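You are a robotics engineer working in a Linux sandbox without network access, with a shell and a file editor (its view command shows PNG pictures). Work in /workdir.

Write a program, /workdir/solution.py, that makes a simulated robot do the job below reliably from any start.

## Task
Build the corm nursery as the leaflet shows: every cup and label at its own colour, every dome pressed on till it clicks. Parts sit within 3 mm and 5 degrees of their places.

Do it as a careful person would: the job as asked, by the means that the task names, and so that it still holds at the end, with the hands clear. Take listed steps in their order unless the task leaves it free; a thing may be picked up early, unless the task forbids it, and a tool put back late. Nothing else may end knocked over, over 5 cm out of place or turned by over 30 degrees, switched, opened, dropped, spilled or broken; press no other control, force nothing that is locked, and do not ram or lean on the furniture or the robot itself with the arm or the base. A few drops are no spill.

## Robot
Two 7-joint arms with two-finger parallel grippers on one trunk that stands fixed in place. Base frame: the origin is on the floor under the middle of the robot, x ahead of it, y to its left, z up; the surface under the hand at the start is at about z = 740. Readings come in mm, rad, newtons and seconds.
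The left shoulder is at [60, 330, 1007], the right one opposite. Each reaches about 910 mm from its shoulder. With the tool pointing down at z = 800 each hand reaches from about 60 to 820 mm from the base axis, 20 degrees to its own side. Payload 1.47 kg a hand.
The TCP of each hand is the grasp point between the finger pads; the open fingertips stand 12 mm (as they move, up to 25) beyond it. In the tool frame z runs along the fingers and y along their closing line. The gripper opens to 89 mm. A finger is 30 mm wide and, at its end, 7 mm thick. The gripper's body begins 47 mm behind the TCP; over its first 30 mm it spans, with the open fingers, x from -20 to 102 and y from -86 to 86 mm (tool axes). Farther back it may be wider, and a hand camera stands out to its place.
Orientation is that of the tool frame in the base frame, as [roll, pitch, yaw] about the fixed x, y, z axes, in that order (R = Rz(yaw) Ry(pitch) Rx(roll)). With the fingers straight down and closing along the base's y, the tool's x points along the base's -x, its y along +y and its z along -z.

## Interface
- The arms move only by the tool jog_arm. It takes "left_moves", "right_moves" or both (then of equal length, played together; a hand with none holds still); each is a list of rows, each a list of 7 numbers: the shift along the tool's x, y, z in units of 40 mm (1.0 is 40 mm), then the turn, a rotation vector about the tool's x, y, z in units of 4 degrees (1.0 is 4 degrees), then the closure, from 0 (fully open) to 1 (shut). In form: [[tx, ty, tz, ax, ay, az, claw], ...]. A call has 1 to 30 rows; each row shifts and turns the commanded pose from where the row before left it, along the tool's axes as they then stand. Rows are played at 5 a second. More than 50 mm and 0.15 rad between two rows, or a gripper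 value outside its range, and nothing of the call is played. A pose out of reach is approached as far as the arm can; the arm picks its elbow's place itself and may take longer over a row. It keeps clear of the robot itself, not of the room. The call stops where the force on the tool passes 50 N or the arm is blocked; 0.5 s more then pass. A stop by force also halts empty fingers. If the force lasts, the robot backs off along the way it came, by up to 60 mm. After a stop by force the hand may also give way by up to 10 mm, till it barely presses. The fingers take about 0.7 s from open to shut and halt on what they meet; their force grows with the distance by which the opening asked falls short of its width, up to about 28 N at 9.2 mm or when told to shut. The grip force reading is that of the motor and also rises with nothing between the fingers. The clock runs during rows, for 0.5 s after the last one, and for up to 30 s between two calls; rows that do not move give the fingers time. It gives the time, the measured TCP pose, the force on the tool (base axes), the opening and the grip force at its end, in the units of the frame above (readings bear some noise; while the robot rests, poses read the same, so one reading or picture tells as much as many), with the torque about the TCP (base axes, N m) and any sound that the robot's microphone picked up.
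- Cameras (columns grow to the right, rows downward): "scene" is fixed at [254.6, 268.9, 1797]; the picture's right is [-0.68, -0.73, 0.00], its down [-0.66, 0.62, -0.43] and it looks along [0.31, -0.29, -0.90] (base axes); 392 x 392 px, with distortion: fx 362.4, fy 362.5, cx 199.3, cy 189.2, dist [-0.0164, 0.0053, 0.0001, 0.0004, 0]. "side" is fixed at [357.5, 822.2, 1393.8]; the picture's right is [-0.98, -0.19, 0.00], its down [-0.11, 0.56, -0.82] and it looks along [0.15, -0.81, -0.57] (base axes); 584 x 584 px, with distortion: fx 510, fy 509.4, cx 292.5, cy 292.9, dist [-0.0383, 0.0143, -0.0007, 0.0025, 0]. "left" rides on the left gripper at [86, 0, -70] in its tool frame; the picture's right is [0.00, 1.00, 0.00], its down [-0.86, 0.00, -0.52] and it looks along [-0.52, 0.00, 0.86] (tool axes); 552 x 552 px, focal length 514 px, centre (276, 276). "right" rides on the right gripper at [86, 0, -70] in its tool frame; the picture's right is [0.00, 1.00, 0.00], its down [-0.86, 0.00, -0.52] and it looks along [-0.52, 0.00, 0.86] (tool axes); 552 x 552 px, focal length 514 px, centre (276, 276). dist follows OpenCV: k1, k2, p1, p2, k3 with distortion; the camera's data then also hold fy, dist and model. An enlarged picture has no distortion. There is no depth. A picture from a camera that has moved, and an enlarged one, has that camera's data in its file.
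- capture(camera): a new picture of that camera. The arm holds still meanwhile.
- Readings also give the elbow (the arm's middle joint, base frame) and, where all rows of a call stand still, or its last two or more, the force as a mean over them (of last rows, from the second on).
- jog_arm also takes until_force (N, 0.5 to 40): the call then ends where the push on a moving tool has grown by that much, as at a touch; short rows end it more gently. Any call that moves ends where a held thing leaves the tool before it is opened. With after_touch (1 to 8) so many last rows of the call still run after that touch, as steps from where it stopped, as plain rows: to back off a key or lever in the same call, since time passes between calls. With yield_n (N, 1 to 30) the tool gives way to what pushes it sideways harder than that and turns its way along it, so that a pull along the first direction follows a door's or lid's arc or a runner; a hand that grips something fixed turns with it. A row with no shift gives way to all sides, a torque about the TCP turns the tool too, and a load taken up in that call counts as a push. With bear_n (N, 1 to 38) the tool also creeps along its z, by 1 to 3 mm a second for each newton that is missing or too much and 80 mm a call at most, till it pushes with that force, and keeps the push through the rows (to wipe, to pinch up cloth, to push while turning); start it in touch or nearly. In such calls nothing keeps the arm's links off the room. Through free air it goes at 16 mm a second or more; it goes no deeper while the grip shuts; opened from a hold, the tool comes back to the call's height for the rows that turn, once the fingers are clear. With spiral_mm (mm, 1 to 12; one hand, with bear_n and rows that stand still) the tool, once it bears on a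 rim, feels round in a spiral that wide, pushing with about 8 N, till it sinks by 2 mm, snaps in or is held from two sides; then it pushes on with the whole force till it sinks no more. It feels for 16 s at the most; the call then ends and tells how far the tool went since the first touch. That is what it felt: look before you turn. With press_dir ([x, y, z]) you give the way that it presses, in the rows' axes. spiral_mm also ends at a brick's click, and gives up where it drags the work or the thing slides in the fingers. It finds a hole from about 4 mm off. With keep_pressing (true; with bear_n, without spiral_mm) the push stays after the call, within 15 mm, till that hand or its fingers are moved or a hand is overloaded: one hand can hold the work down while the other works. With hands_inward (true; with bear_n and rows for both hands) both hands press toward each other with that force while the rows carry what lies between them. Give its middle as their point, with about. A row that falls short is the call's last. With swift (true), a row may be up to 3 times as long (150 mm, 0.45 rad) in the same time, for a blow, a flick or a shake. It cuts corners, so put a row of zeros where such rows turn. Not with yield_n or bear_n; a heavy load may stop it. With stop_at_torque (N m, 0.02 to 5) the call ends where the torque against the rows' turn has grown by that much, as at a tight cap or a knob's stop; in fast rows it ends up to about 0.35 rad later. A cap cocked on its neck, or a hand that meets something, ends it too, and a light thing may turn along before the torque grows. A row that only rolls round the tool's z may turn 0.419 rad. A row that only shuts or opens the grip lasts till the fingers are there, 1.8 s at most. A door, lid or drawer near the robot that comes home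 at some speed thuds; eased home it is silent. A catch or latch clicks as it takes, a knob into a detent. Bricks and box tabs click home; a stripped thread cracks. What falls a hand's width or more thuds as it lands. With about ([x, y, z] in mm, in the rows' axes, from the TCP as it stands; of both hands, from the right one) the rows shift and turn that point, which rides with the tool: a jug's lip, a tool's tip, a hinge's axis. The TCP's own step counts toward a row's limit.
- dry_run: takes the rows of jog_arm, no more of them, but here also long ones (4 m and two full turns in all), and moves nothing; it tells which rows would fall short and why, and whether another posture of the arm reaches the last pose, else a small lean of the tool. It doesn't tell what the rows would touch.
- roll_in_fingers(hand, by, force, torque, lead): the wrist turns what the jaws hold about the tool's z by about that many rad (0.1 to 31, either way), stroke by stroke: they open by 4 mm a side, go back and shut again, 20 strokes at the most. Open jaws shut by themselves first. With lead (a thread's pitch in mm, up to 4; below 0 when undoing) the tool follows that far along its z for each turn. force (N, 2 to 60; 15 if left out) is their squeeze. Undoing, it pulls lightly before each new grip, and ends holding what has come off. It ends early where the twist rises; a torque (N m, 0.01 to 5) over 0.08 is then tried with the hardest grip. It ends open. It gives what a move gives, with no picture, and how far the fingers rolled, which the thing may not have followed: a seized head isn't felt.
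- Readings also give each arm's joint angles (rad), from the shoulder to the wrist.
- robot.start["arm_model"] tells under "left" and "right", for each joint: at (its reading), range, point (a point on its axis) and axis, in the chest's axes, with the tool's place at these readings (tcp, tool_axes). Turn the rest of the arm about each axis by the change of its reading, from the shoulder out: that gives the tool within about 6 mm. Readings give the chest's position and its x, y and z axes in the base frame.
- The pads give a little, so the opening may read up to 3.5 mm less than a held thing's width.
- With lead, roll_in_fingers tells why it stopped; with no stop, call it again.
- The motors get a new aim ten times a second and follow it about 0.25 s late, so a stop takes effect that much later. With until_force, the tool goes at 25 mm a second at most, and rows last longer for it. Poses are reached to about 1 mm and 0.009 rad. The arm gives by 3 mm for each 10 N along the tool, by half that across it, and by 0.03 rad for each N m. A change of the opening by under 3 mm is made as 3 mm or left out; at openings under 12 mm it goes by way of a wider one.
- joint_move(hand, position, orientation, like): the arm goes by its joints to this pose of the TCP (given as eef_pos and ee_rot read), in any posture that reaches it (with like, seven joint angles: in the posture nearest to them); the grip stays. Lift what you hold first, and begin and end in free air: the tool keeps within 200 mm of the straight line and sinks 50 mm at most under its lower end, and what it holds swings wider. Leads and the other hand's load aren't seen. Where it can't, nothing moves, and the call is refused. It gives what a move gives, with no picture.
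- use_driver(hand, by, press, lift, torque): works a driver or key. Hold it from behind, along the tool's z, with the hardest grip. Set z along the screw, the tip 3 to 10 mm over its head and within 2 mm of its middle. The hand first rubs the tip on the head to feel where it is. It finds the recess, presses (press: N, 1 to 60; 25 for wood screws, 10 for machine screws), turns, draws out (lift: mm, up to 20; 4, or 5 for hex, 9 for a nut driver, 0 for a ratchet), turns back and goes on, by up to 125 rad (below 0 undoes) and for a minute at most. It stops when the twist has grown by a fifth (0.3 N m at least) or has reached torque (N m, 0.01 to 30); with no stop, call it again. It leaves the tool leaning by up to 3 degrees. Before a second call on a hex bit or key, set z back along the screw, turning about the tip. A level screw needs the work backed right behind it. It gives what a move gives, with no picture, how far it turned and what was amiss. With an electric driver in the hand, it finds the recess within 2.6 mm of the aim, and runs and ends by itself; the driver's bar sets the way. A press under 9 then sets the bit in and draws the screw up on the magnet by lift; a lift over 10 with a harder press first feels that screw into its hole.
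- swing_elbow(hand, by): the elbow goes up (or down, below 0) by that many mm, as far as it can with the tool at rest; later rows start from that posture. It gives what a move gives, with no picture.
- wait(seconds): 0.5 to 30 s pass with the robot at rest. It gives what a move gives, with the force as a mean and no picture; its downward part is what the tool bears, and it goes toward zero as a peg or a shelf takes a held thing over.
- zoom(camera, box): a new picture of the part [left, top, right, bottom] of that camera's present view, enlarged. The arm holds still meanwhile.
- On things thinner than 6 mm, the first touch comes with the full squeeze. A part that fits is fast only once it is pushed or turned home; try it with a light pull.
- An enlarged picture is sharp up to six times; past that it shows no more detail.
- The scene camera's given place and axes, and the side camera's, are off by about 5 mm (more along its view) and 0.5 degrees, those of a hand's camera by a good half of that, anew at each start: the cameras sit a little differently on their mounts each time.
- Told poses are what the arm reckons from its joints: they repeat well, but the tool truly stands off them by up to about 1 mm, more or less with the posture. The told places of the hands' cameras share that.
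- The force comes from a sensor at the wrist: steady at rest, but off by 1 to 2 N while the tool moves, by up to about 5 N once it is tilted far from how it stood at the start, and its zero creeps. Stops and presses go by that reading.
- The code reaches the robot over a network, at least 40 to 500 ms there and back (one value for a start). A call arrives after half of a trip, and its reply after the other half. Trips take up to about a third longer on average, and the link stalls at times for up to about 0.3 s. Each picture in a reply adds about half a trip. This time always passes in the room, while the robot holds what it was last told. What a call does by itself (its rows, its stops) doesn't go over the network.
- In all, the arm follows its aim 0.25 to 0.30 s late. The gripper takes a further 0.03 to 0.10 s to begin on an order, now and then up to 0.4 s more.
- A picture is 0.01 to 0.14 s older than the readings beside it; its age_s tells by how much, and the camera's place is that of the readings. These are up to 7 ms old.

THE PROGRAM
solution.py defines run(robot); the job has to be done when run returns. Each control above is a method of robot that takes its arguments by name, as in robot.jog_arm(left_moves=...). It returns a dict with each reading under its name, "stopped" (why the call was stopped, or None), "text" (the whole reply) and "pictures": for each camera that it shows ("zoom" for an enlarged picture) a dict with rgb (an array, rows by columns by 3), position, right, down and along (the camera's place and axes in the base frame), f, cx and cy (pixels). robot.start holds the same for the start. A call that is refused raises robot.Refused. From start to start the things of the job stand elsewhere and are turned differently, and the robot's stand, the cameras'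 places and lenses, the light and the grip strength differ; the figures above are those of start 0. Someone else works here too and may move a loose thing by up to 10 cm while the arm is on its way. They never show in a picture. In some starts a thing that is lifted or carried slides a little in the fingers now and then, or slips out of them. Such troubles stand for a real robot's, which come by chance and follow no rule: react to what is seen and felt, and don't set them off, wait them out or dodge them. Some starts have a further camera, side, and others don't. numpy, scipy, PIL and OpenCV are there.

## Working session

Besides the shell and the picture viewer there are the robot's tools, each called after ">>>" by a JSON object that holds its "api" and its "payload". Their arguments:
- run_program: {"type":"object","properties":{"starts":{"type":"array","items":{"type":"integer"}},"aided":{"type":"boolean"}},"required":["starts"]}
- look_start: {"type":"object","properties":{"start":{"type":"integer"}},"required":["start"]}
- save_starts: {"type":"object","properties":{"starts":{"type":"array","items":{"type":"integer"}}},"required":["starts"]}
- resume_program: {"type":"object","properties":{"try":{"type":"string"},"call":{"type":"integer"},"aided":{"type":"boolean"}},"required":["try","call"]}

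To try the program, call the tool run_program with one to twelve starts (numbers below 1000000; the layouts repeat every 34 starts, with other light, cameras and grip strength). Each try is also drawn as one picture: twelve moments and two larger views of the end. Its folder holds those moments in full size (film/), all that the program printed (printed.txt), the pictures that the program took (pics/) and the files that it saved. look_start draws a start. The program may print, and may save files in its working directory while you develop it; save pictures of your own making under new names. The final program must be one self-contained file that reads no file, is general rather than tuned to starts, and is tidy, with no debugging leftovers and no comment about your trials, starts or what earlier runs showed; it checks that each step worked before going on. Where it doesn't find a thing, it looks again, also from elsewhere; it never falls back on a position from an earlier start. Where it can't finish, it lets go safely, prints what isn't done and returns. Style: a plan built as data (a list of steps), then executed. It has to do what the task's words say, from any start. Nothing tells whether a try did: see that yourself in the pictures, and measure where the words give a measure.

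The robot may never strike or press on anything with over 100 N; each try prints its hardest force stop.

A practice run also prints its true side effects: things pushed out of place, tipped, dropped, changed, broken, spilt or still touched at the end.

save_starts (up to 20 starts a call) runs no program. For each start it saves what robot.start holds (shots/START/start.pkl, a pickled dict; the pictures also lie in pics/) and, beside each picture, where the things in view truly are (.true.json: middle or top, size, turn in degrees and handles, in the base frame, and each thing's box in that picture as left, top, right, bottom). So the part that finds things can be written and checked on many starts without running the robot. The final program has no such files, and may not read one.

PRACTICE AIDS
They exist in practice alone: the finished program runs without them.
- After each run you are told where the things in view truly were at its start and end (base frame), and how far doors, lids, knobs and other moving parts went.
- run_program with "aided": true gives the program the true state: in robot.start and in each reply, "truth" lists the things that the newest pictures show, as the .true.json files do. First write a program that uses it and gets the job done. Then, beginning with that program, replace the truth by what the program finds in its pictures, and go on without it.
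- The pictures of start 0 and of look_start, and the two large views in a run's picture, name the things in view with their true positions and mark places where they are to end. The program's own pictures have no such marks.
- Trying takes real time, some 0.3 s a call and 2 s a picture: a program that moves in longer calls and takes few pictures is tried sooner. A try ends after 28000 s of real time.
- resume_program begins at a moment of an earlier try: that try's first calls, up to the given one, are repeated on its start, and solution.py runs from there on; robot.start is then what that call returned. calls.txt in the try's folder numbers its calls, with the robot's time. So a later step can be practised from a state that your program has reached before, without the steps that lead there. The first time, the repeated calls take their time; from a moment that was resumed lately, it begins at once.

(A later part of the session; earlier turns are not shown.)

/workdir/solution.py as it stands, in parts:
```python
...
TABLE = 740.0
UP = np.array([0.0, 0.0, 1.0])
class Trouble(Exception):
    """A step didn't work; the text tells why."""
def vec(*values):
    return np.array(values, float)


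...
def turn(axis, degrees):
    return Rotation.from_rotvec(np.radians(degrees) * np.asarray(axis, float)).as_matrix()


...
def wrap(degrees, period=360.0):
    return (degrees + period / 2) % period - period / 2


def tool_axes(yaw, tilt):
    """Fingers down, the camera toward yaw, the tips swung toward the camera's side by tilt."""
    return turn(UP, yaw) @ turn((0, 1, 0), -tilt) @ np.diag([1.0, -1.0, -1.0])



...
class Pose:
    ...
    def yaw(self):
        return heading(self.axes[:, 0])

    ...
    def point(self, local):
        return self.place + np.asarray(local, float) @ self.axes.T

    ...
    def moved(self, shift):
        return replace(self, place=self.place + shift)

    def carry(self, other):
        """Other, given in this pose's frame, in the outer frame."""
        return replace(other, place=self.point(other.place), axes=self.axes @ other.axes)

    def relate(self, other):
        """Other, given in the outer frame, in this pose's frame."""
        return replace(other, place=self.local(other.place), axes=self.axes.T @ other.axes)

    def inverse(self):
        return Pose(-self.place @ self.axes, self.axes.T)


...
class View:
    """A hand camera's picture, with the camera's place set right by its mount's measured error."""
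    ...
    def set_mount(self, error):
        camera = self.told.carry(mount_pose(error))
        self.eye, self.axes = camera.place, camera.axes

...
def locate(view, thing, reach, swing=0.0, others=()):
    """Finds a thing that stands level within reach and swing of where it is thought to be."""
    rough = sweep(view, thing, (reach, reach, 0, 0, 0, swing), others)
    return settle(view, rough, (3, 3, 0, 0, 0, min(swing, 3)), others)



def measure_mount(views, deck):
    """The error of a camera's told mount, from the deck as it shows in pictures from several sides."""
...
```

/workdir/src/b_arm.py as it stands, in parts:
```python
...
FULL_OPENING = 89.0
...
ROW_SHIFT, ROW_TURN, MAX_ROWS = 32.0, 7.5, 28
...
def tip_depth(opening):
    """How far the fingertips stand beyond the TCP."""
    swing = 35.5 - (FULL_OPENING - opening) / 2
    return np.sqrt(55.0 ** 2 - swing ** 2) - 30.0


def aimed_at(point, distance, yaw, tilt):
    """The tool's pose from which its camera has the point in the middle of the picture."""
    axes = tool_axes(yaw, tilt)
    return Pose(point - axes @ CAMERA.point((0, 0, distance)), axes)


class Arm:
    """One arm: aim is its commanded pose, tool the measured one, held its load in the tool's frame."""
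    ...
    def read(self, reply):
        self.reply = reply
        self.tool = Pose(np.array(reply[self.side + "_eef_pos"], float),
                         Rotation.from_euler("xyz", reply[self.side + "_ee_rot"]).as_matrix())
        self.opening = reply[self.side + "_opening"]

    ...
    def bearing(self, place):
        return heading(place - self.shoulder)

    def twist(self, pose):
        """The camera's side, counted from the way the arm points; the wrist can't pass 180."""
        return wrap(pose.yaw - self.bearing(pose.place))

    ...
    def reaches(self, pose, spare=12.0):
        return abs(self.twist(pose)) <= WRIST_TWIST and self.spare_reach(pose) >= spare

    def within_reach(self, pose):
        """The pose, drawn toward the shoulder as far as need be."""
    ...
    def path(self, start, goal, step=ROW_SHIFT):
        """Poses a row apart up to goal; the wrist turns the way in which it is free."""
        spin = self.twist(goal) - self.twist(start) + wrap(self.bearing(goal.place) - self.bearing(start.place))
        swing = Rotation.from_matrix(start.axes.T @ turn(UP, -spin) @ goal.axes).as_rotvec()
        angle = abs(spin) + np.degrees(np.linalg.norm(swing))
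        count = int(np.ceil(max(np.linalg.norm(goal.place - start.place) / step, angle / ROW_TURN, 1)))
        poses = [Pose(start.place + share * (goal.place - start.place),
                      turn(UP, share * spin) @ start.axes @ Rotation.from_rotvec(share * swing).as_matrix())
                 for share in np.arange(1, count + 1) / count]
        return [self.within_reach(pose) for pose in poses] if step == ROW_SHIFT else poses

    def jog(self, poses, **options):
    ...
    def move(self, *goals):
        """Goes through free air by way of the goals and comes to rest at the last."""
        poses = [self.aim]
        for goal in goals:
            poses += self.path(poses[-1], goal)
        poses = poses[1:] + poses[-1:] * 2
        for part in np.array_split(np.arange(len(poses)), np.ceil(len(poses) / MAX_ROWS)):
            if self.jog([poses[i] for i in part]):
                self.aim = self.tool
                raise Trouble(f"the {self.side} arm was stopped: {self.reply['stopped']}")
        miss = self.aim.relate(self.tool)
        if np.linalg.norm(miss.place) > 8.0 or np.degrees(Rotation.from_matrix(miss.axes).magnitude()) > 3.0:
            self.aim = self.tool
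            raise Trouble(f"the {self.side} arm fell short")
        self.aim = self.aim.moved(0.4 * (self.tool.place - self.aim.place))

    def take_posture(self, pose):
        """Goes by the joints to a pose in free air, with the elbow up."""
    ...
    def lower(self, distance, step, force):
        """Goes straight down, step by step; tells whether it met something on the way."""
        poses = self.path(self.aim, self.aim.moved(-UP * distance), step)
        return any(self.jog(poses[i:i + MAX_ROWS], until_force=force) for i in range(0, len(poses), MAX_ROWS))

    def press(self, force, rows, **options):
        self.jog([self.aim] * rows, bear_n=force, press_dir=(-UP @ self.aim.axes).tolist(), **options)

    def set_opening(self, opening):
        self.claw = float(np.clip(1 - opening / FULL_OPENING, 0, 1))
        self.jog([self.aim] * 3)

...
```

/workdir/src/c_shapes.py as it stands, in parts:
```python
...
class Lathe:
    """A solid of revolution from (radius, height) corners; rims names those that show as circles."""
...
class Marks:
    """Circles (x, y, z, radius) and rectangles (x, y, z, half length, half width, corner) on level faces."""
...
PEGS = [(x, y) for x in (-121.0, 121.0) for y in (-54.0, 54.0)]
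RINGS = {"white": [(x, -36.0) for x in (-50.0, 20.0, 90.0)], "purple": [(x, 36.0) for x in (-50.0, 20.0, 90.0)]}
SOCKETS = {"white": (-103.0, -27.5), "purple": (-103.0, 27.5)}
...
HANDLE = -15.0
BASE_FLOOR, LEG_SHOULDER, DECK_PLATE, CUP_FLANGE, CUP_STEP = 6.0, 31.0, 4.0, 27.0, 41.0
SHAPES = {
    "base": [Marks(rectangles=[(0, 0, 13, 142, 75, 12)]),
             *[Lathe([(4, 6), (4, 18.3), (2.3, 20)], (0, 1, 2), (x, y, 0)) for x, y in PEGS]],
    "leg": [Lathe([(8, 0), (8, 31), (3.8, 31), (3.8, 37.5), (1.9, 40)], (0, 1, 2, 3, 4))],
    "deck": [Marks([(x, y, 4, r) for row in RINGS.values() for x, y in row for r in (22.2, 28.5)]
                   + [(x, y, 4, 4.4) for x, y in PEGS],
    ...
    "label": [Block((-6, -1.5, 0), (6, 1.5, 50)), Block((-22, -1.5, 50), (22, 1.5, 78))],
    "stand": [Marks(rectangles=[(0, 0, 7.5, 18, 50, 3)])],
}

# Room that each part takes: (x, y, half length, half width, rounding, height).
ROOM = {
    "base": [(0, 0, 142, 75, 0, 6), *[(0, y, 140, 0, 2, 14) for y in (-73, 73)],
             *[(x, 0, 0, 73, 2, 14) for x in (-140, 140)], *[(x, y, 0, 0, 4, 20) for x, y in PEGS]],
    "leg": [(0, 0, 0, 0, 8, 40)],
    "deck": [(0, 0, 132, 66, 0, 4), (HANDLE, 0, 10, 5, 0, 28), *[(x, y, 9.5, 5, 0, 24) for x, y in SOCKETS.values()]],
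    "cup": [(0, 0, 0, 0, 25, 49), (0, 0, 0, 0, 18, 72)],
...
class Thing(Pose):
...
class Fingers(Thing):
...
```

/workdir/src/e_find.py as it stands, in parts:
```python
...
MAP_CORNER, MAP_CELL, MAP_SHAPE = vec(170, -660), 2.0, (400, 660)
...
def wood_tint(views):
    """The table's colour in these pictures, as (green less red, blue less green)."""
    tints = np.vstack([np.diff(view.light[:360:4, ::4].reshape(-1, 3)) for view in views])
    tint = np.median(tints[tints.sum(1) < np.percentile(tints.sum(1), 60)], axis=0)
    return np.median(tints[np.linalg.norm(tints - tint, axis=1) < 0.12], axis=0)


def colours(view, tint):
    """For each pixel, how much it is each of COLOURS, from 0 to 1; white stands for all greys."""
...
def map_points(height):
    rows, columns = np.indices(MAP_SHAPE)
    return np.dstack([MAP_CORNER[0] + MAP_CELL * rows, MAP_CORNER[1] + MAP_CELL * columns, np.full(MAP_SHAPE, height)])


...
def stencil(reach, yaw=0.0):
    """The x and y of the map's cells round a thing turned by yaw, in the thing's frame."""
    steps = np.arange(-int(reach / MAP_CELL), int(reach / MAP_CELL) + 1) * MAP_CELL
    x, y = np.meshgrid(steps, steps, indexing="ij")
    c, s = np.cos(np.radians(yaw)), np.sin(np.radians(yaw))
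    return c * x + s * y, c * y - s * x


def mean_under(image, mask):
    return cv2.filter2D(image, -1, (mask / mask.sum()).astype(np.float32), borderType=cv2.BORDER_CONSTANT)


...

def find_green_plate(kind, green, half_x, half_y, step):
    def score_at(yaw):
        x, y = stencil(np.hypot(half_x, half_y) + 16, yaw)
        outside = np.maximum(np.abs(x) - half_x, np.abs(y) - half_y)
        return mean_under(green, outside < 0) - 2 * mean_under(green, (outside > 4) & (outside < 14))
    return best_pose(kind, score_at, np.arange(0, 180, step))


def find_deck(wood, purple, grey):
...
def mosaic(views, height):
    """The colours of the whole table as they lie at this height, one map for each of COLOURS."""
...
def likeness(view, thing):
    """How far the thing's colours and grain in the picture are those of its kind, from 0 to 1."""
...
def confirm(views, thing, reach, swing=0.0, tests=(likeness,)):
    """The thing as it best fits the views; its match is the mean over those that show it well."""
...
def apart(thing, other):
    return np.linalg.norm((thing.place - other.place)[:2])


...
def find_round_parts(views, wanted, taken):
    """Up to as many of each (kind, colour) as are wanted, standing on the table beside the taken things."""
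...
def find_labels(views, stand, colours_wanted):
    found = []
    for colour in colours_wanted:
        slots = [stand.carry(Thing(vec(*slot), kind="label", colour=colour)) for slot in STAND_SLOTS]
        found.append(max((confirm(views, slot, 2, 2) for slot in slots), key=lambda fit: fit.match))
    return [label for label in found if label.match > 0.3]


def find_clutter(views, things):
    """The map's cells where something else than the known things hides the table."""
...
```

```bash
cd /workdir; python3 - <<'EOF'
p='/workdir/src/e_find.py'; s=open(p).read()
s=s.replace("def find_green_plate(kind, green, half_x, half_y, step):\n","def find_green_plate(kind, wood, green):\n    _, _, half_x, half_y, _, _ = ROOM[kind][0]\n\n")
s=s.replace("return mean_under(green, outside < 0) - 2 * mean_under(green, (outside > 4) & (outside < 14))","return mean_under(green, outside < 0) + mean_under(wood - green, (outside > 4) & (outside < 14)) - 1")
s=s.replace("np.arange(0, 180, step))","np.arange(0, 180, 4))")
open(p,'w').write(s)
p='/workdir/src/c_shapes.py'; s=open(p).read()
s=s.replace('''    "stand": [Marks(rectangles=[(0, 0, 7.5, 18, 50, 3)])],
}
''','''    "stand": [Marks(rectangles=[(0, 0, 7.5, 18, 50, 3)])],
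}
SHAPES["peg"] = [Lathe([(4, 0), (4, 12.3), (2.3, 14)], (0, 1, 2))]
SHAPES["frame"] = SHAPES["base"][:1] + [Lathe(SHAPES["leg"][0].corners, (1, 2, 3, 4), (x, y, BASE_FLOOR)) for x, y in PEGS]
''')
open(p,'w').write(s)
EOF
cat > src/f_room.py <<'EOF'


# ---------------------------------------------------------------- room for the hand


@dataclass(frozen=True)
class Handling:
    """How a kind of part is held and put in."""
    width: float        # between the pads
    low: float          # of the fingertips' lowest corner, over the part's foot
    sides: tuple        # of the part on which the camera may be
    entry: float        # over its seat, where the part first meets the nursery
    push: float         # in newtons, to bring it home
    centre: float = 0.0  # of the grip, along the part's x


ALL_ROUND = tuple(range(0, 360, 10))
HANDLING = {
    "leg": Handling(16, 13, ALL_ROUND, 14, 10),
    "deck": Handling(20, 8, (90, 270), 9, 10, HANDLE),
    "cup": Handling(50, 29.5, ALL_ROUND, 27, 6),
    "dome": Handling(16, 43.5, ALL_ROUND, 8, 30),
    "label": Handling(3, 58, (0, 180), 22, 10),
}
TILTS = (0, 8, 14, 20, 26, 32, 40)
APPROACH_GAP, RELEASE_GAP = 18.0, 8.0


def grip_pose(part, yaw, tilt):
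    """The tool's pose that holds the upright part, with the camera toward yaw."""
    handling, axes, slant = HANDLING[part.kind], tool_axes(yaw, tilt), np.radians(tilt)
    tips = part.point((handling.centre, 0, handling.low)) + turn(UP, yaw) @ vec(9 * np.sin(slant), 0, 15 * abs(np.sin(slant)))
    return Pose(tips - tip_depth(handling.width) * axes[:, 2], axes)


def box_points(low, high, gap):
    steps = [np.linspace(a, b, int(np.ceil((b - a) / gap)) + 1) for a, b in zip(low, high)]
    points = np.stack(np.meshgrid(*steps), -1).reshape(-1, 3)
    return points[((points == low) | (points == high)).any(1)]


def hand_points(*openings):
    """Points on the hand's skin in the tool's frame, with the fingers at each of the openings."""
    boxes = [((-25, -50, -60), (25, 50, -47), 17), ((-40, -50, -150), (40, 50, -75), 25),
             ((75, -15, -98), (108, 15, -65), 15), ((-57, -20, -118), (-40, 20, -80), 20),
             ((-55, -55, -260), (55, 55, -150), 37)]
    for opening in openings:
        y, tip = opening / 2, tip_depth(opening)
        finger = [((-15, y, tip - 40), (15, y + 7, tip), 8), ((-10, y + 7, tip - 38), (10, y + 14, tip - 9), 10),
                  ((-10, y + 7, tip - 52), (10, y + 19, tip - 38), 14), ((-8, y + 19, tip - 66), (8, y + 30, tip - 53), 16),
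                  ((-8, y + 30, tip - 85), (8, y + 42, tip - 66), 19)]
        boxes += finger + [((a[0], -b[1], a[2]), (b[0], -a[1], b[2]), gap) for a, b, gap in finger]
    return np.vstack([box_points(*box) for box in boxes])


def underside(thing):
    """Points under the thing."""
    _, _, half_x, half_y, rounding, _ = ROOM[thing.kind][0]
    size = vec(half_x + 0.85 * rounding, half_y + 0.85 * rounding, 0)
    return thing.point(box_points(-size, size, 12))


class Relief:
    """A map of heights, to tell how far points lie under them."""

    def __init__(self, heights):
        self.widened = {0: heights.astype(np.float32)}

    @classmethod
    def of_things(cls, things):
        heights, points = np.full(MAP_SHAPE, TABLE), map_points(TABLE)
        for thing in things:
            (row, column), size = np.round((thing.place[:2] - MAP_CORNER) / MAP_CELL).astype(int), 90
            window = np.s_[max(row - size, 0):max(row + size, 0), max(column - size, 0):max(column + size, 0)]
            local = (points[window] - thing.place) @ turn(UP, thing.yaw)
            for x, y, half_x, half_y, rounding, top in ROOM[thing.kind]:
                beyond = np.maximum(np.abs(local[..., :2] - (x, y)) - (half_x, half_y), 0)
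                inside = np.linalg.norm(beyond, axis=-1) <= rounding + 0.5
                heights[window][inside] = np.maximum(heights[window][inside], thing.place[2] + top)
        return cls(heights)

    @classmethod
    def of_clutter(cls, cells):
        """Unknown things are taken to be the taller the wider they are."""
        inward = MAP_CELL * cv2.distanceTransform(cells, cv2.DIST_L2, 3)
        return cls(TABLE + np.minimum(np.minimum(8 * inward, 60 + 2 * inward), 260))

    def overlap(self, points, margin):
        """How far the points must rise to clear all that lies within the margin of them."""
        if margin not in self.widened:
            disc = np.hypot(*stencil(margin)) <= margin + 0.5
            self.widened[margin] = cv2.dilate(self.widened[0], disc.astype(np.uint8))
        cells = np.clip(np.round((points[:, :2] - MAP_CORNER) / MAP_CELL).astype(int), 0, np.array(MAP_SHAPE) - 1)
        return float((self.widened[margin][cells[:, 0], cells[:, 1]] - points[:, 2]).max())


def grip_cost(arm, pose, points, relief, clutter):
    """How awkward it is to bring the hand straight down to this pose; infinite where it can't be done."""
    points = pose.point(points)
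    if not (arm.reaches(pose) and arm.reaches(pose.moved(UP * 90), 6.0)) or relief.overlap(points, 0) > -1.0:
        return np.inf
    tight = sum(cost * (relief.overlap(points, margin) > -1.0) for margin, cost in ((2, 20), (4, 6), (8, 2), (14, 0.7)))
    crowded = sum(cost * np.clip(clutter.overlap(points, margin) / 20, 0, 3) for margin, cost in ((0, 10), (12, 3), (26, 1)))
    return tight + crowded + (arm.twist(pose) / 110) ** 4 + (wrap(pose.yaw) / 120) ** 2


def best_side(arm, thing, tilt, gap, relief, clutter):
    """The cost and the camera's yaw of the best way to have the hand on the thing at this tilt."""
    handling = HANDLING[thing.kind]
    points = hand_points(handling.width, handling.width + gap)
    return min((grip_cost(arm, grip_pose(thing, thing.yaw + side, tilt), points, relief, clutter), thing.yaw + side)
               for side in handling.sides)
EOF
cat > src/g_job.py <<'EOF'


# ---------------------------------------------------------------- the job

DECK_FOOT = BASE_FLOOR + LEG_SHOULDER
CUP_FOOT = DECK_FOOT + DECK_PLATE - CUP_FLANGE


@dataclass(frozen=True)
class Step:
    """A part and its seat, in the frame of the nursery's base."""
    name: str
    kind: str
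    seat: tuple
    colour: str = None


STEPS = [
    *[Step(f"leg {n}", "leg", (x, y, BASE_FLOOR)) for n, (x, y) in enumerate(PEGS, 1)],
    Step("deck", "deck", (0, 0, DECK_FOOT)),
    *[Step(f"{colour} cup {n}", "cup", (x, y, CUP_FOOT), colour)
      for colour, row in RINGS.items() for n, (x, y) in enumerate(row, 1)],
    *[Step(f"dome on {colour} cup {n}", "dome", (x, y, CUP_FOOT + CUP_STEP))
      for colour, row in RINGS.items() for n, (x, y) in enumerate(row, 1)],
    *[Step(f"{colour} label", "label", (x, y, DECK_FOOT + DECK_PLATE), colour) for colour, (x, y) in SOCKETS.items()],
]
SURVEY_SPOTS = ((470, 330, 21), (720, 330, 30), (710, 50, 30), (470, 50, 21))
SURVEY_HEIGHT = 1250.0
MOUNT_VIEWS = ((-50, 40), (0, 20), (50, 40), (0, 55))


@dataclass
class Way:
    """Which arm takes which part, and how its hand stands at either end."""
    cost: float
    arm: Arm
    part: Thing
    tilt: float
    pick_yaw: float
    put_yaw: float


class Builder:
    """Keeps track of the table and does the steps."""

    def __init__(self, robot):
        self.arms = [Arm(robot, side) for side in ("left", "right")]
        self.views, self.tints = {}, {}
        self.base, self.stand, self.loose, self.done = None, None, [], []
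        self.clutter = Relief(np.full(MAP_SHAPE, TABLE))

    # ---- what stands where

    def seat(self, step):
        return self.base.carry(Thing(vec(*step.seat), kind=step.kind, colour=step.colour))

    def fitted(self):
        return [self.seat(step) for step in self.done]

    def things(self, but=None):
        return [thing for thing in (self.base, self.stand, *self.loose, *self.fitted()) if thing not in (None, but)]

    def has_deck(self):
        return any(step.kind == "deck" for step in self.done)

    def look(self, arm):
        view = arm.look()
        if arm in self.tints:
            view.shades = colours(view, self.tints[arm])
        return view

    def all_views(self):
        return [view for views in self.views.values() for view in views]

    def take_postures(self):
        for arm in self.arms:
            arm.take_posture(arm.rest)

    def scan(self):
        """Takes pictures of the whole table from above."""
        for arm in self.arms:
            self.use(arm)
            self.views[arm] = []
            for x, y, tilt in SURVEY_SPOTS:
                self.travel(arm, aimed_at(vec(x, arm.sign * y, SURVEY_HEIGHT), 0, 0, tilt))
                self.views[arm].append(arm.look())
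            self.tints[arm] = wood_tint(self.views[arm])
            for view in self.views[arm]:
                view.shades = colours(view, self.tints[arm])

    def measure_mounts(self):
        wood, _, purple, grey = mosaic(self.all_views(), TABLE + DECK_PLATE)
        deck = find_deck(wood, purple, grey)
        for arm in reversed(self.arms):
            self.use(arm)
            views = []
            for side, tilt in MOUNT_VIEWS:
                poses = (aimed_at(deck.place, 290, arm.bearing(deck.place) + side * 0.97 ** n, tilt + 2 * n) for n in range(15))
                for pose in [pose for pose in poses if arm.reaches(pose)][:1]:
                    arm.move(pose)
                    views.append(arm.look())
            arm.mount_error = measure_mount(views, deck)
            for view in self.views[arm]:
                view.set_mount(arm.mount_error)

    def take_stock(self):
        """Finds all things in the pictures of the last scan."""
        views = self.all_views()
        wanted = Counter((step.kind, step.colour) for step in STEPS if step not in self.done)
        wood, green, purple, grey = mosaic(views, TABLE + BASE_FLOOR)
        self.base = confirm(views, find_green_plate("base", wood, green), 5, 3)
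        self.stand = confirm(views, find_green_plate("stand", wood, green), 4, 4)
        self.loose = [confirm(views, find_deck(wood, purple, grey), 6, 3)]
        self.loose += find_round_parts(views, wanted, self.things())
        self.loose += find_labels(views, self.stand, [colour for colour in SOCKETS if wanted["label", colour]])
        self.clutter = Relief.of_clutter(find_clutter(views, self.things()))

    # ---- moving about

    def use(self, arm):
        """Takes the other arm out of the way."""
        for other in self.arms:
            if other is not arm and np.linalg.norm(other.tool.place - other.rest.place) > 20:
                self.travel(other, other.rest)

    def rise_needed(self, arm, poses, margin):
        """How far the poses must rise for the hand and its load to pass over everything."""
        points = hand_points(arm.opening)
        if arm.held:
            points = np.vstack([points, underside(arm.held)])
        points = np.vstack([pose.point(points) for pose in poses])
        return max(Relief.of_things(self.things()).overlap(points, margin), self.clutter.overlap(points, 0) - margin)

    def travel(self, arm, goal):
        """Goes up, across and down to the goal."""
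        start = arm.aim
        level = min(start.place[2], goal.place[2])
        ends = [pose.moved(UP * (level - pose.place[2])) for pose in (start, goal)]
        level += max(self.rise_needed(arm, [ends[0], *arm.path(*ends, step=12.0)], 22) + 18, 0)
        arm.move(*[pose.moved(UP * max(level - pose.place[2], 0)) for pose in (start, goal)], goal)

    def hover(self, arm, pose, least):
        """Travels to where the hand stands clear above the pose, and takes a picture there."""
        self.travel(arm, arm.within_reach(pose.moved(UP * max(least, self.rise_needed(arm, [pose], 14) + 14))))
        return self.look(arm)

    # ---- one part

    def choose_way(self, step):
        seat, ways = self.seat(step), []
        around_seat = Relief.of_things(self.things())
        parts = [(part, Relief.of_things(self.things(but=part))) for part in self.loose
                 if (part.kind, part.colour) == (step.kind, step.colour)]
        for arm in self.arms:
            for tilt in TILTS:
                put_cost, put_yaw = best_side(arm, seat, tilt, RELEASE_GAP, around_seat, self.clutter)
                for part, around_part in parts if put_cost < np.inf else ():
                    pick_cost, pick_yaw = best_side(arm, part, tilt, APPROACH_GAP, around_part, self.clutter)
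                    cost = pick_cost + put_cost + tilt / 12 + arm.sign * -part.place[1] / 1000
                    ways.append(Way(cost, arm, part, tilt, pick_yaw, put_yaw))
        if not parts:
            raise Trouble("the part wasn't found")
        way = min(ways, key=lambda way: way.cost, default=None)
        if way is None or way.cost == np.inf:
            raise Trouble("no hand gets both to the part and to its seat")
        return way

    def look_closely(self, view, part):
        others = [thing for thing in self.things(but=part) if apart(thing, part) < 130]
        if part.kind == "label":
            stand = locate(view, self.stand, 6, 4, [part, *[other for other in others if other.kind == "label"]])
            fit = settle(view, stand.carry(self.stand.relate(part)), (1.5, 1.5, 0, 0, 0, 2), others)
        else:
            fit = locate(view, part, 8, 3 * (part.kind == "deck"), others)
        if fit.match < 0.35 or likeness(view, fit) < 0.3:
            raise Trouble(f"the {part.kind} isn't where it was")
        return fit

    def pick(self, way):
        arm, handling = way.arm, HANDLING[way.part.kind]
        self.use(arm)
        arm.claw = 0.0
        view = self.hover(arm, grip_pose(way.part, way.pick_yaw, way.tilt), 45)
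        part = self.look_closely(view, way.part)
        pose = grip_pose(part, way.pick_yaw + wrap(part.yaw - way.part.yaw), way.tilt)
        arm.claw = 1 - (handling.width + APPROACH_GAP) / FULL_OPENING
        height = arm.aim.place[2] - pose.place[2]
        arm.move(pose.moved(UP * height))
        if arm.lower(height, 5.0, 5.0):
            raise Trouble(f"the hand met something on its way to the {part.kind}")
        arm.set_opening(0)
        if abs(arm.opening - handling.width + 1.0) > 3.0:
            raise Trouble(f"the fingers didn't close on the {part.kind}")
        self.loose.remove(way.part)
        held = arm.tool.relate(part)
        arm.held = held.moved((0, -held.point((handling.centre, 0, handling.low))[1], 0))

    def measure_load(self, view, arm):
        load = arm.load
        pivot = load.point((HANDLING[load.kind].centre, 0, HANDLING[load.kind].low + 6))
        fit = settle(view, load, (2, 0.5, 2, 0.7, 1.5, 1.0 * (load.kind == "deck")), frame=arm.tool.axes, pivot=pivot)
        arm.held = arm.tool.relate(fit)

    def measure_seat(self, view, step, load):
        others = [load, *self.fitted()]
        if step.kind == "deck":
            return self.seat(step)
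        if step.kind == "leg":
            self.base = locate(view, self.base, 6, 0, others)
            seat = self.seat(step)
            peg = locate(view, replace(seat, kind="peg"), 3, 0, others)
            self.base = self.base.moved(peg.place - seat.place)
            return self.seat(step)
        deck = next(thing for thing in others if thing.kind == "deck")
        fit = locate(view, deck, 6, 2, [other for other in others if other is not deck])
        self.base = fit.carry(deck.relate(self.base))
        if step.kind == "dome":
            seat = self.seat(step)
            cup = Thing(seat.place - UP * CUP_STEP, kind="cup")
            return seat.moved(settle(view, cup, (1, 1, 0, 0, 0, 0), [load]).place - cup.place)
        return self.seat(step)

    def put(self, way, step):
        arm, handling = way.arm, HANDLING[step.kind]
        pose = grip_pose(self.seat(step), way.put_yaw, way.tilt)
        view = self.hover(arm, pose.moved(turn(UP, way.put_yaw) @ vec(-22, 0, 0)), handling.entry + 12)
        self.measure_load(view, arm)
        seat = self.measure_seat(view, step, arm.load)
        spin = arm.load.yaw - seat.yaw
        spin = spin if handling.sides is ALL_ROUND else 180 * round(spin / 180)
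        goal = replace(seat, axes=turn(UP, spin) @ seat.axes).carry(arm.held.inverse())
        height = arm.aim.place[2] - goal.place[2]
        arm.move(goal.moved(UP * height))
        if arm.lower(height - handling.entry - 6, 5.0, 5.0):
            raise Trouble(f"the {step.kind} met something above its seat")
        arm.move(goal.moved(UP * (handling.entry + 6)).moved((goal.place - arm.tool.place) * (0.6, 0.6, 0)))
        arm.lower(handling.entry + 8, 2.0, 4.0)
        for _ in range(3):
            arm.press(handling.push, 8)
            if arm.tool.place[2] - goal.place[2] < 1.5:
                break
        arm.set_opening(handling.width + RELEASE_GAP)
        arm.held = None
        if step.kind == "deck":
            self.base = replace(self.base, axes=turn(UP, spin) @ self.base.axes)
        self.done.append(step)
        arm.move(arm.aim.moved(UP * (self.rise_needed(arm, [arm.aim], 10) + 14)))
        arm.claw = 0.0
        view = self.hover(arm, pose, 45)
        part = self.seat(step)
        settle(view, part, (2, 2, 2, 3, 3, 3 * (handling.sides is not ALL_ROUND)), [thing for thing in self.fitted()[:-1]])

    def fit(self, step):
        way = self.choose_way(step)
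        self.pick(way)
        self.put(way, step)


def run(robot):
    builder = Builder(robot)
    builder.take_postures()
    builder.scan()
    builder.measure_mounts()
    builder.take_stock()
    for step in STEPS:
        builder.fit(step)
    builder.use(None)
EOF
python3 - <<'EOF'
p='/workdir/src/b_arm.py'; s=open(p).read()
s=s.replace("        return [self.within_reach(pose) for pose in poses] if step == ROW_SHIFT else poses\n","        return [self.within_reach(pose) for pose in poses]\n")
s=s.replace("""        for goal in goals:
            poses += self.path(poses[-1], goal)
""","""        for goal in goals:
            if np.linalg.norm(goal.place - poses[-1].place) > 0.01 or goal is goals[-1]:
                poses += self.path(poses[-1], goal)
""")
open(p,'w').write(s)
EOF
cat > dev/debug.py <<'EOF'


# ================================================================ development aids
import pickle, time, traceback
np.set_printoptions(precision=2, suppress=True, linewidth=200)
LOG, FITS = [], []
_file = open('dbg.txt', 'w')
def dbg(*a):
    print(*a, file=_file, flush=True)
def P(p): return f'({p.place[0]:.1f} {p.place[1]:.1f} {p.place[2]:.1f} yaw {p.yaw:.1f} lean {min(p.lean,180-p.lean):.1f})'
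_look = Arm.look
def look(self):
    r = self.robot.capture(camera=self.side); picture = r['pictures'][self.side]
    v = View(picture, Fingers(self.tool.place, self.tool.axes, opening=self.opening), self.mount_error); v.n = len(LOG)
    h = self.held
    LOG.append(dict(side=self.side, picture=picture, tool=(self.tool.place, self.tool.axes), opening=self.opening, err=self.mount_error,
                    truth=r.get('truth'), held=h and (h.place, h.axes, h.kind, h.colour), stage=STAGE[0]))
    dbg(f'  look {v.n} {self.side} {P(self.tool)}')
    return v
Arm.look = look
STAGE = ['']
_jog = Arm.jog
def jog(self, poses, **o):
    s = _jog(self, poses, **o); r = self.reply
    extra = [l for l in r['text'].split('\n') if l and not l.startswith(('left_', 'right_', 'chest', 't:', 'left joints allow', 'right joints allow', 'truth'))]
    if o or extra or len(poses) == 3 and poses[0] is poses[2] or np.linalg.norm(self.tool.place-self.aim.place) > 2:
        dbg(f"    t{r['t']:.0f} {len(poses)}r { {k:v for k,v in o.items() if k!='press_dir'} } {P(self.tool)} off {self.tool.place-poses[-1].place} F {r[self.side+'_force']} op {self.opening} {[e[:260] for e in extra]}")
    return s
Arm.jog = jog
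_settle = settle
QUIET = [False]
def settle(view, thing, play, others=(), frame=np.eye(3), pivot=None):
    f = _settle(view, thing, play, others, frame, pivot)
    if not QUIET[0] and hasattr(view, 'n'):
        sw = np.degrees(Rotation.from_matrix(f.axes @ thing.axes.T).as_rotvec()) @ frame
        dbg(f'    fit v{view.n} {thing.kind} {P(f)} d {(f.place-thing.place)@frame} r {sw} m {f.match:.2f}')
        FITS.append((view.n, f.kind, f.place, f.axes, [(o.kind, o.place, o.axes) for o in others], thing.place, thing.axes))
    return f
def _wrap(name, quiet=False, after=None):
    if not hasattr(Builder, name): return
    old = getattr(Builder, name)
    def new(self, *a, **k):
        was = QUIET[0]; QUIET[0] = quiet or was; STAGE[0] = name; t0 = time.process_time()
        dbg(f'{name} {[x.name for x in a if isinstance(x, Step)] or ""}')
        try: r = old(self, *a, **k)
        except Trouble as e:
            dbg(f'!! {name}: {e}'); raise
        finally: QUIET[0] = was
        if after: after(self, r)
        return r
    setattr(Builder, name, new)
_wrap('scan', True)
_wrap('measure_mounts', True, lambda b, r: dbg([a.mount_error for a in b.arms]))
_wrap('take_stock', True, lambda b, r: dbg('; '.join(f'{t.kind}{(t.colour or "")[:1]} {t.place[0]:.0f},{t.place[1]:.0f} {t.match:.2f}' for t in b.things())))
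_wrap('choose_way', False, lambda b, w: dbg(f'  {w.arm.side} cost {w.cost:.1f} {P(w.part)} tilt {w.tilt} yaws {wrap(w.pick_yaw):.0f} {wrap(w.put_yaw):.0f}'))
for _n in ('pick', 'put', 'check', 'recover', 'set_down', 'inspect', 'stand_up'): _wrap(_n)
_run = run
def run(robot):
    try: _run(robot)
    except Exception:
        dbg(traceback.format_exc()); print(traceback.format_exc()[-600:])
    for e in LOG:
        e['picture'] = dict(e['picture']); e['picture']['rgb'] = cv2.imencode('.png', e['picture']['rgb'])[1]
    pickle.dump((LOG, FITS), open('log.pkl', 'wb'))
EOF
cat > dev/build.sh <<'EOF'
#!/bin/sh
cd /workdir; cat src/[a-z]_*.py "$@" > solution.py; python3 -c "import ast;ast.parse(open('solution.py').read())"
EOF
chmod +x dev/build.sh; dev/build.sh dev/debug.py; python3 - <<'EOF'
p='/workdir/src/g_job.py'; s=open(p).read()
s=s.replace("                self.travel(arm, aimed_at(vec(x, arm.sign * y, SURVEY_HEIGHT), 0, 0, tilt))","                self.travel(arm, aimed_at(vec(x, arm.sign * y, SURVEY_HEIGHT), 0, 0, tilt))")
open(p,'w').write(s)
EOF
```

```text
(no output)
```

>>> {"api": "run_program", "payload": {"starts": [8], "aided": true}}

```text
start 8: the program ran to its end; ended at 311 s after 138 calls; force stops 0; side effects: none; picture: runs/014_start8/film.png
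truly, at the start (base frame, mm): nursery base middle [550.0, 0.0, 750.0], turned -90.0 degrees; deck leg middle [781.0, -272.0, 760.0], turned -143.0 degrees; deck leg middle [502.0, -379.0, 760.0], turned -155.0 degrees; deck leg middle [645.0, -291.0, 760.0], turned -162.0 degrees; deck leg middle [752.0, -370.0, 760.0], turned -45.0 degrees; cup deck middle [722.0, 0.0, 754.0], turned -90.0 degrees; white corm cup middle [351.0, 107.0, 776.0], turned -98.0 degrees; white corm cup middle [528.0, 312.0, 776.0], turned 146.0 degrees; white corm cup middle [692.0, 184.0, 776.0], turned 174.0 degrees; white name label middle [427.0, 394.0, 787.0], turned -53.0 degrees; purple corm cup middle [395.0, 230.0, 776.0], turned -104.0 degrees; purple corm cup middle [593.0, 215.0, 776.0], turned 142.0 degrees; purple corm cup middle [703.0, 321.0, 776.0], turned -86.0 degrees; purple name label middle [475.0, 430.0, 787.0], turned -53.0 degrees; clear dome middle [356.0, -111.0, 767.0], turned -178.0 degrees; clear dome middle [646.0, -209.0, 767.0], turned 106.0 degrees
truly, at the end (base frame, mm): nursery base middle [550.0, 1.0, 750.0], turned -90.0 degrees; deck leg middle [496.0, 122.0, 766.0], turned -123.0 degrees; deck leg middle [604.0, -121.0, 766.0], turned -154.0 degrees; deck leg middle [604.0, 122.0, 766.0], turned -163.0 degrees; deck leg middle [496.0, -120.0, 766.0], turned -45.0 degrees; cup deck middle [550.0, 0.0, 791.0], turned -90.0 degrees; white corm cup middle [302.0, 189.0, 776.0], turned -97.0 degrees; white corm cup middle [515.0, 50.0, 789.0], turned 86.0 degrees; white corm cup middle [692.0, 184.0, 776.0], turned 174.0 degrees; white name label middle [427.0, 394.0, 787.0], turned -53.0 degrees; purple corm cup middle [395.0, 230.0, 776.0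], turned -104.0 degrees; purple corm cup middle [593.0, 215.0, 776.0], turned 142.0 degrees; purple corm cup middle [703.0, 321.0, 776.0], turned -86.0 degrees; purple name label middle [475.0, 430.0, 787.0], turned -53.0 degrees; clear dome middle [356.0, -111.0, 767.0], turned -178.0 degrees; clear dome middle [646.0, -209.0, 767.0], turned 106.0 degrees
 call last):
  File "solution.py", line 1205, in run
    try: _run(robot)
         ~~~~^^^^^^^
  File "solution.py", line 1145, in run
    builder.fit(step)
    ~~~~~~~~~~~^^^^^^
  File "solution.py", line 1134, in fit
    self.pick(way)
    ~~~~~~~~~^^^^^
  File "solution.py", line 1191, in new
    try: r = old(self, *a, **k)
             ~~~^^^^^^^^^^^^^^^
  File "solution.py", line 1063, in pick
    part = self.look_closely(view, way.part)
  File "solution.py", line 1055, in look_closely
    raise Trouble(f"the {part.kind} isn't where it was")
<run_path>.Trouble: the cup isn't where it was
```

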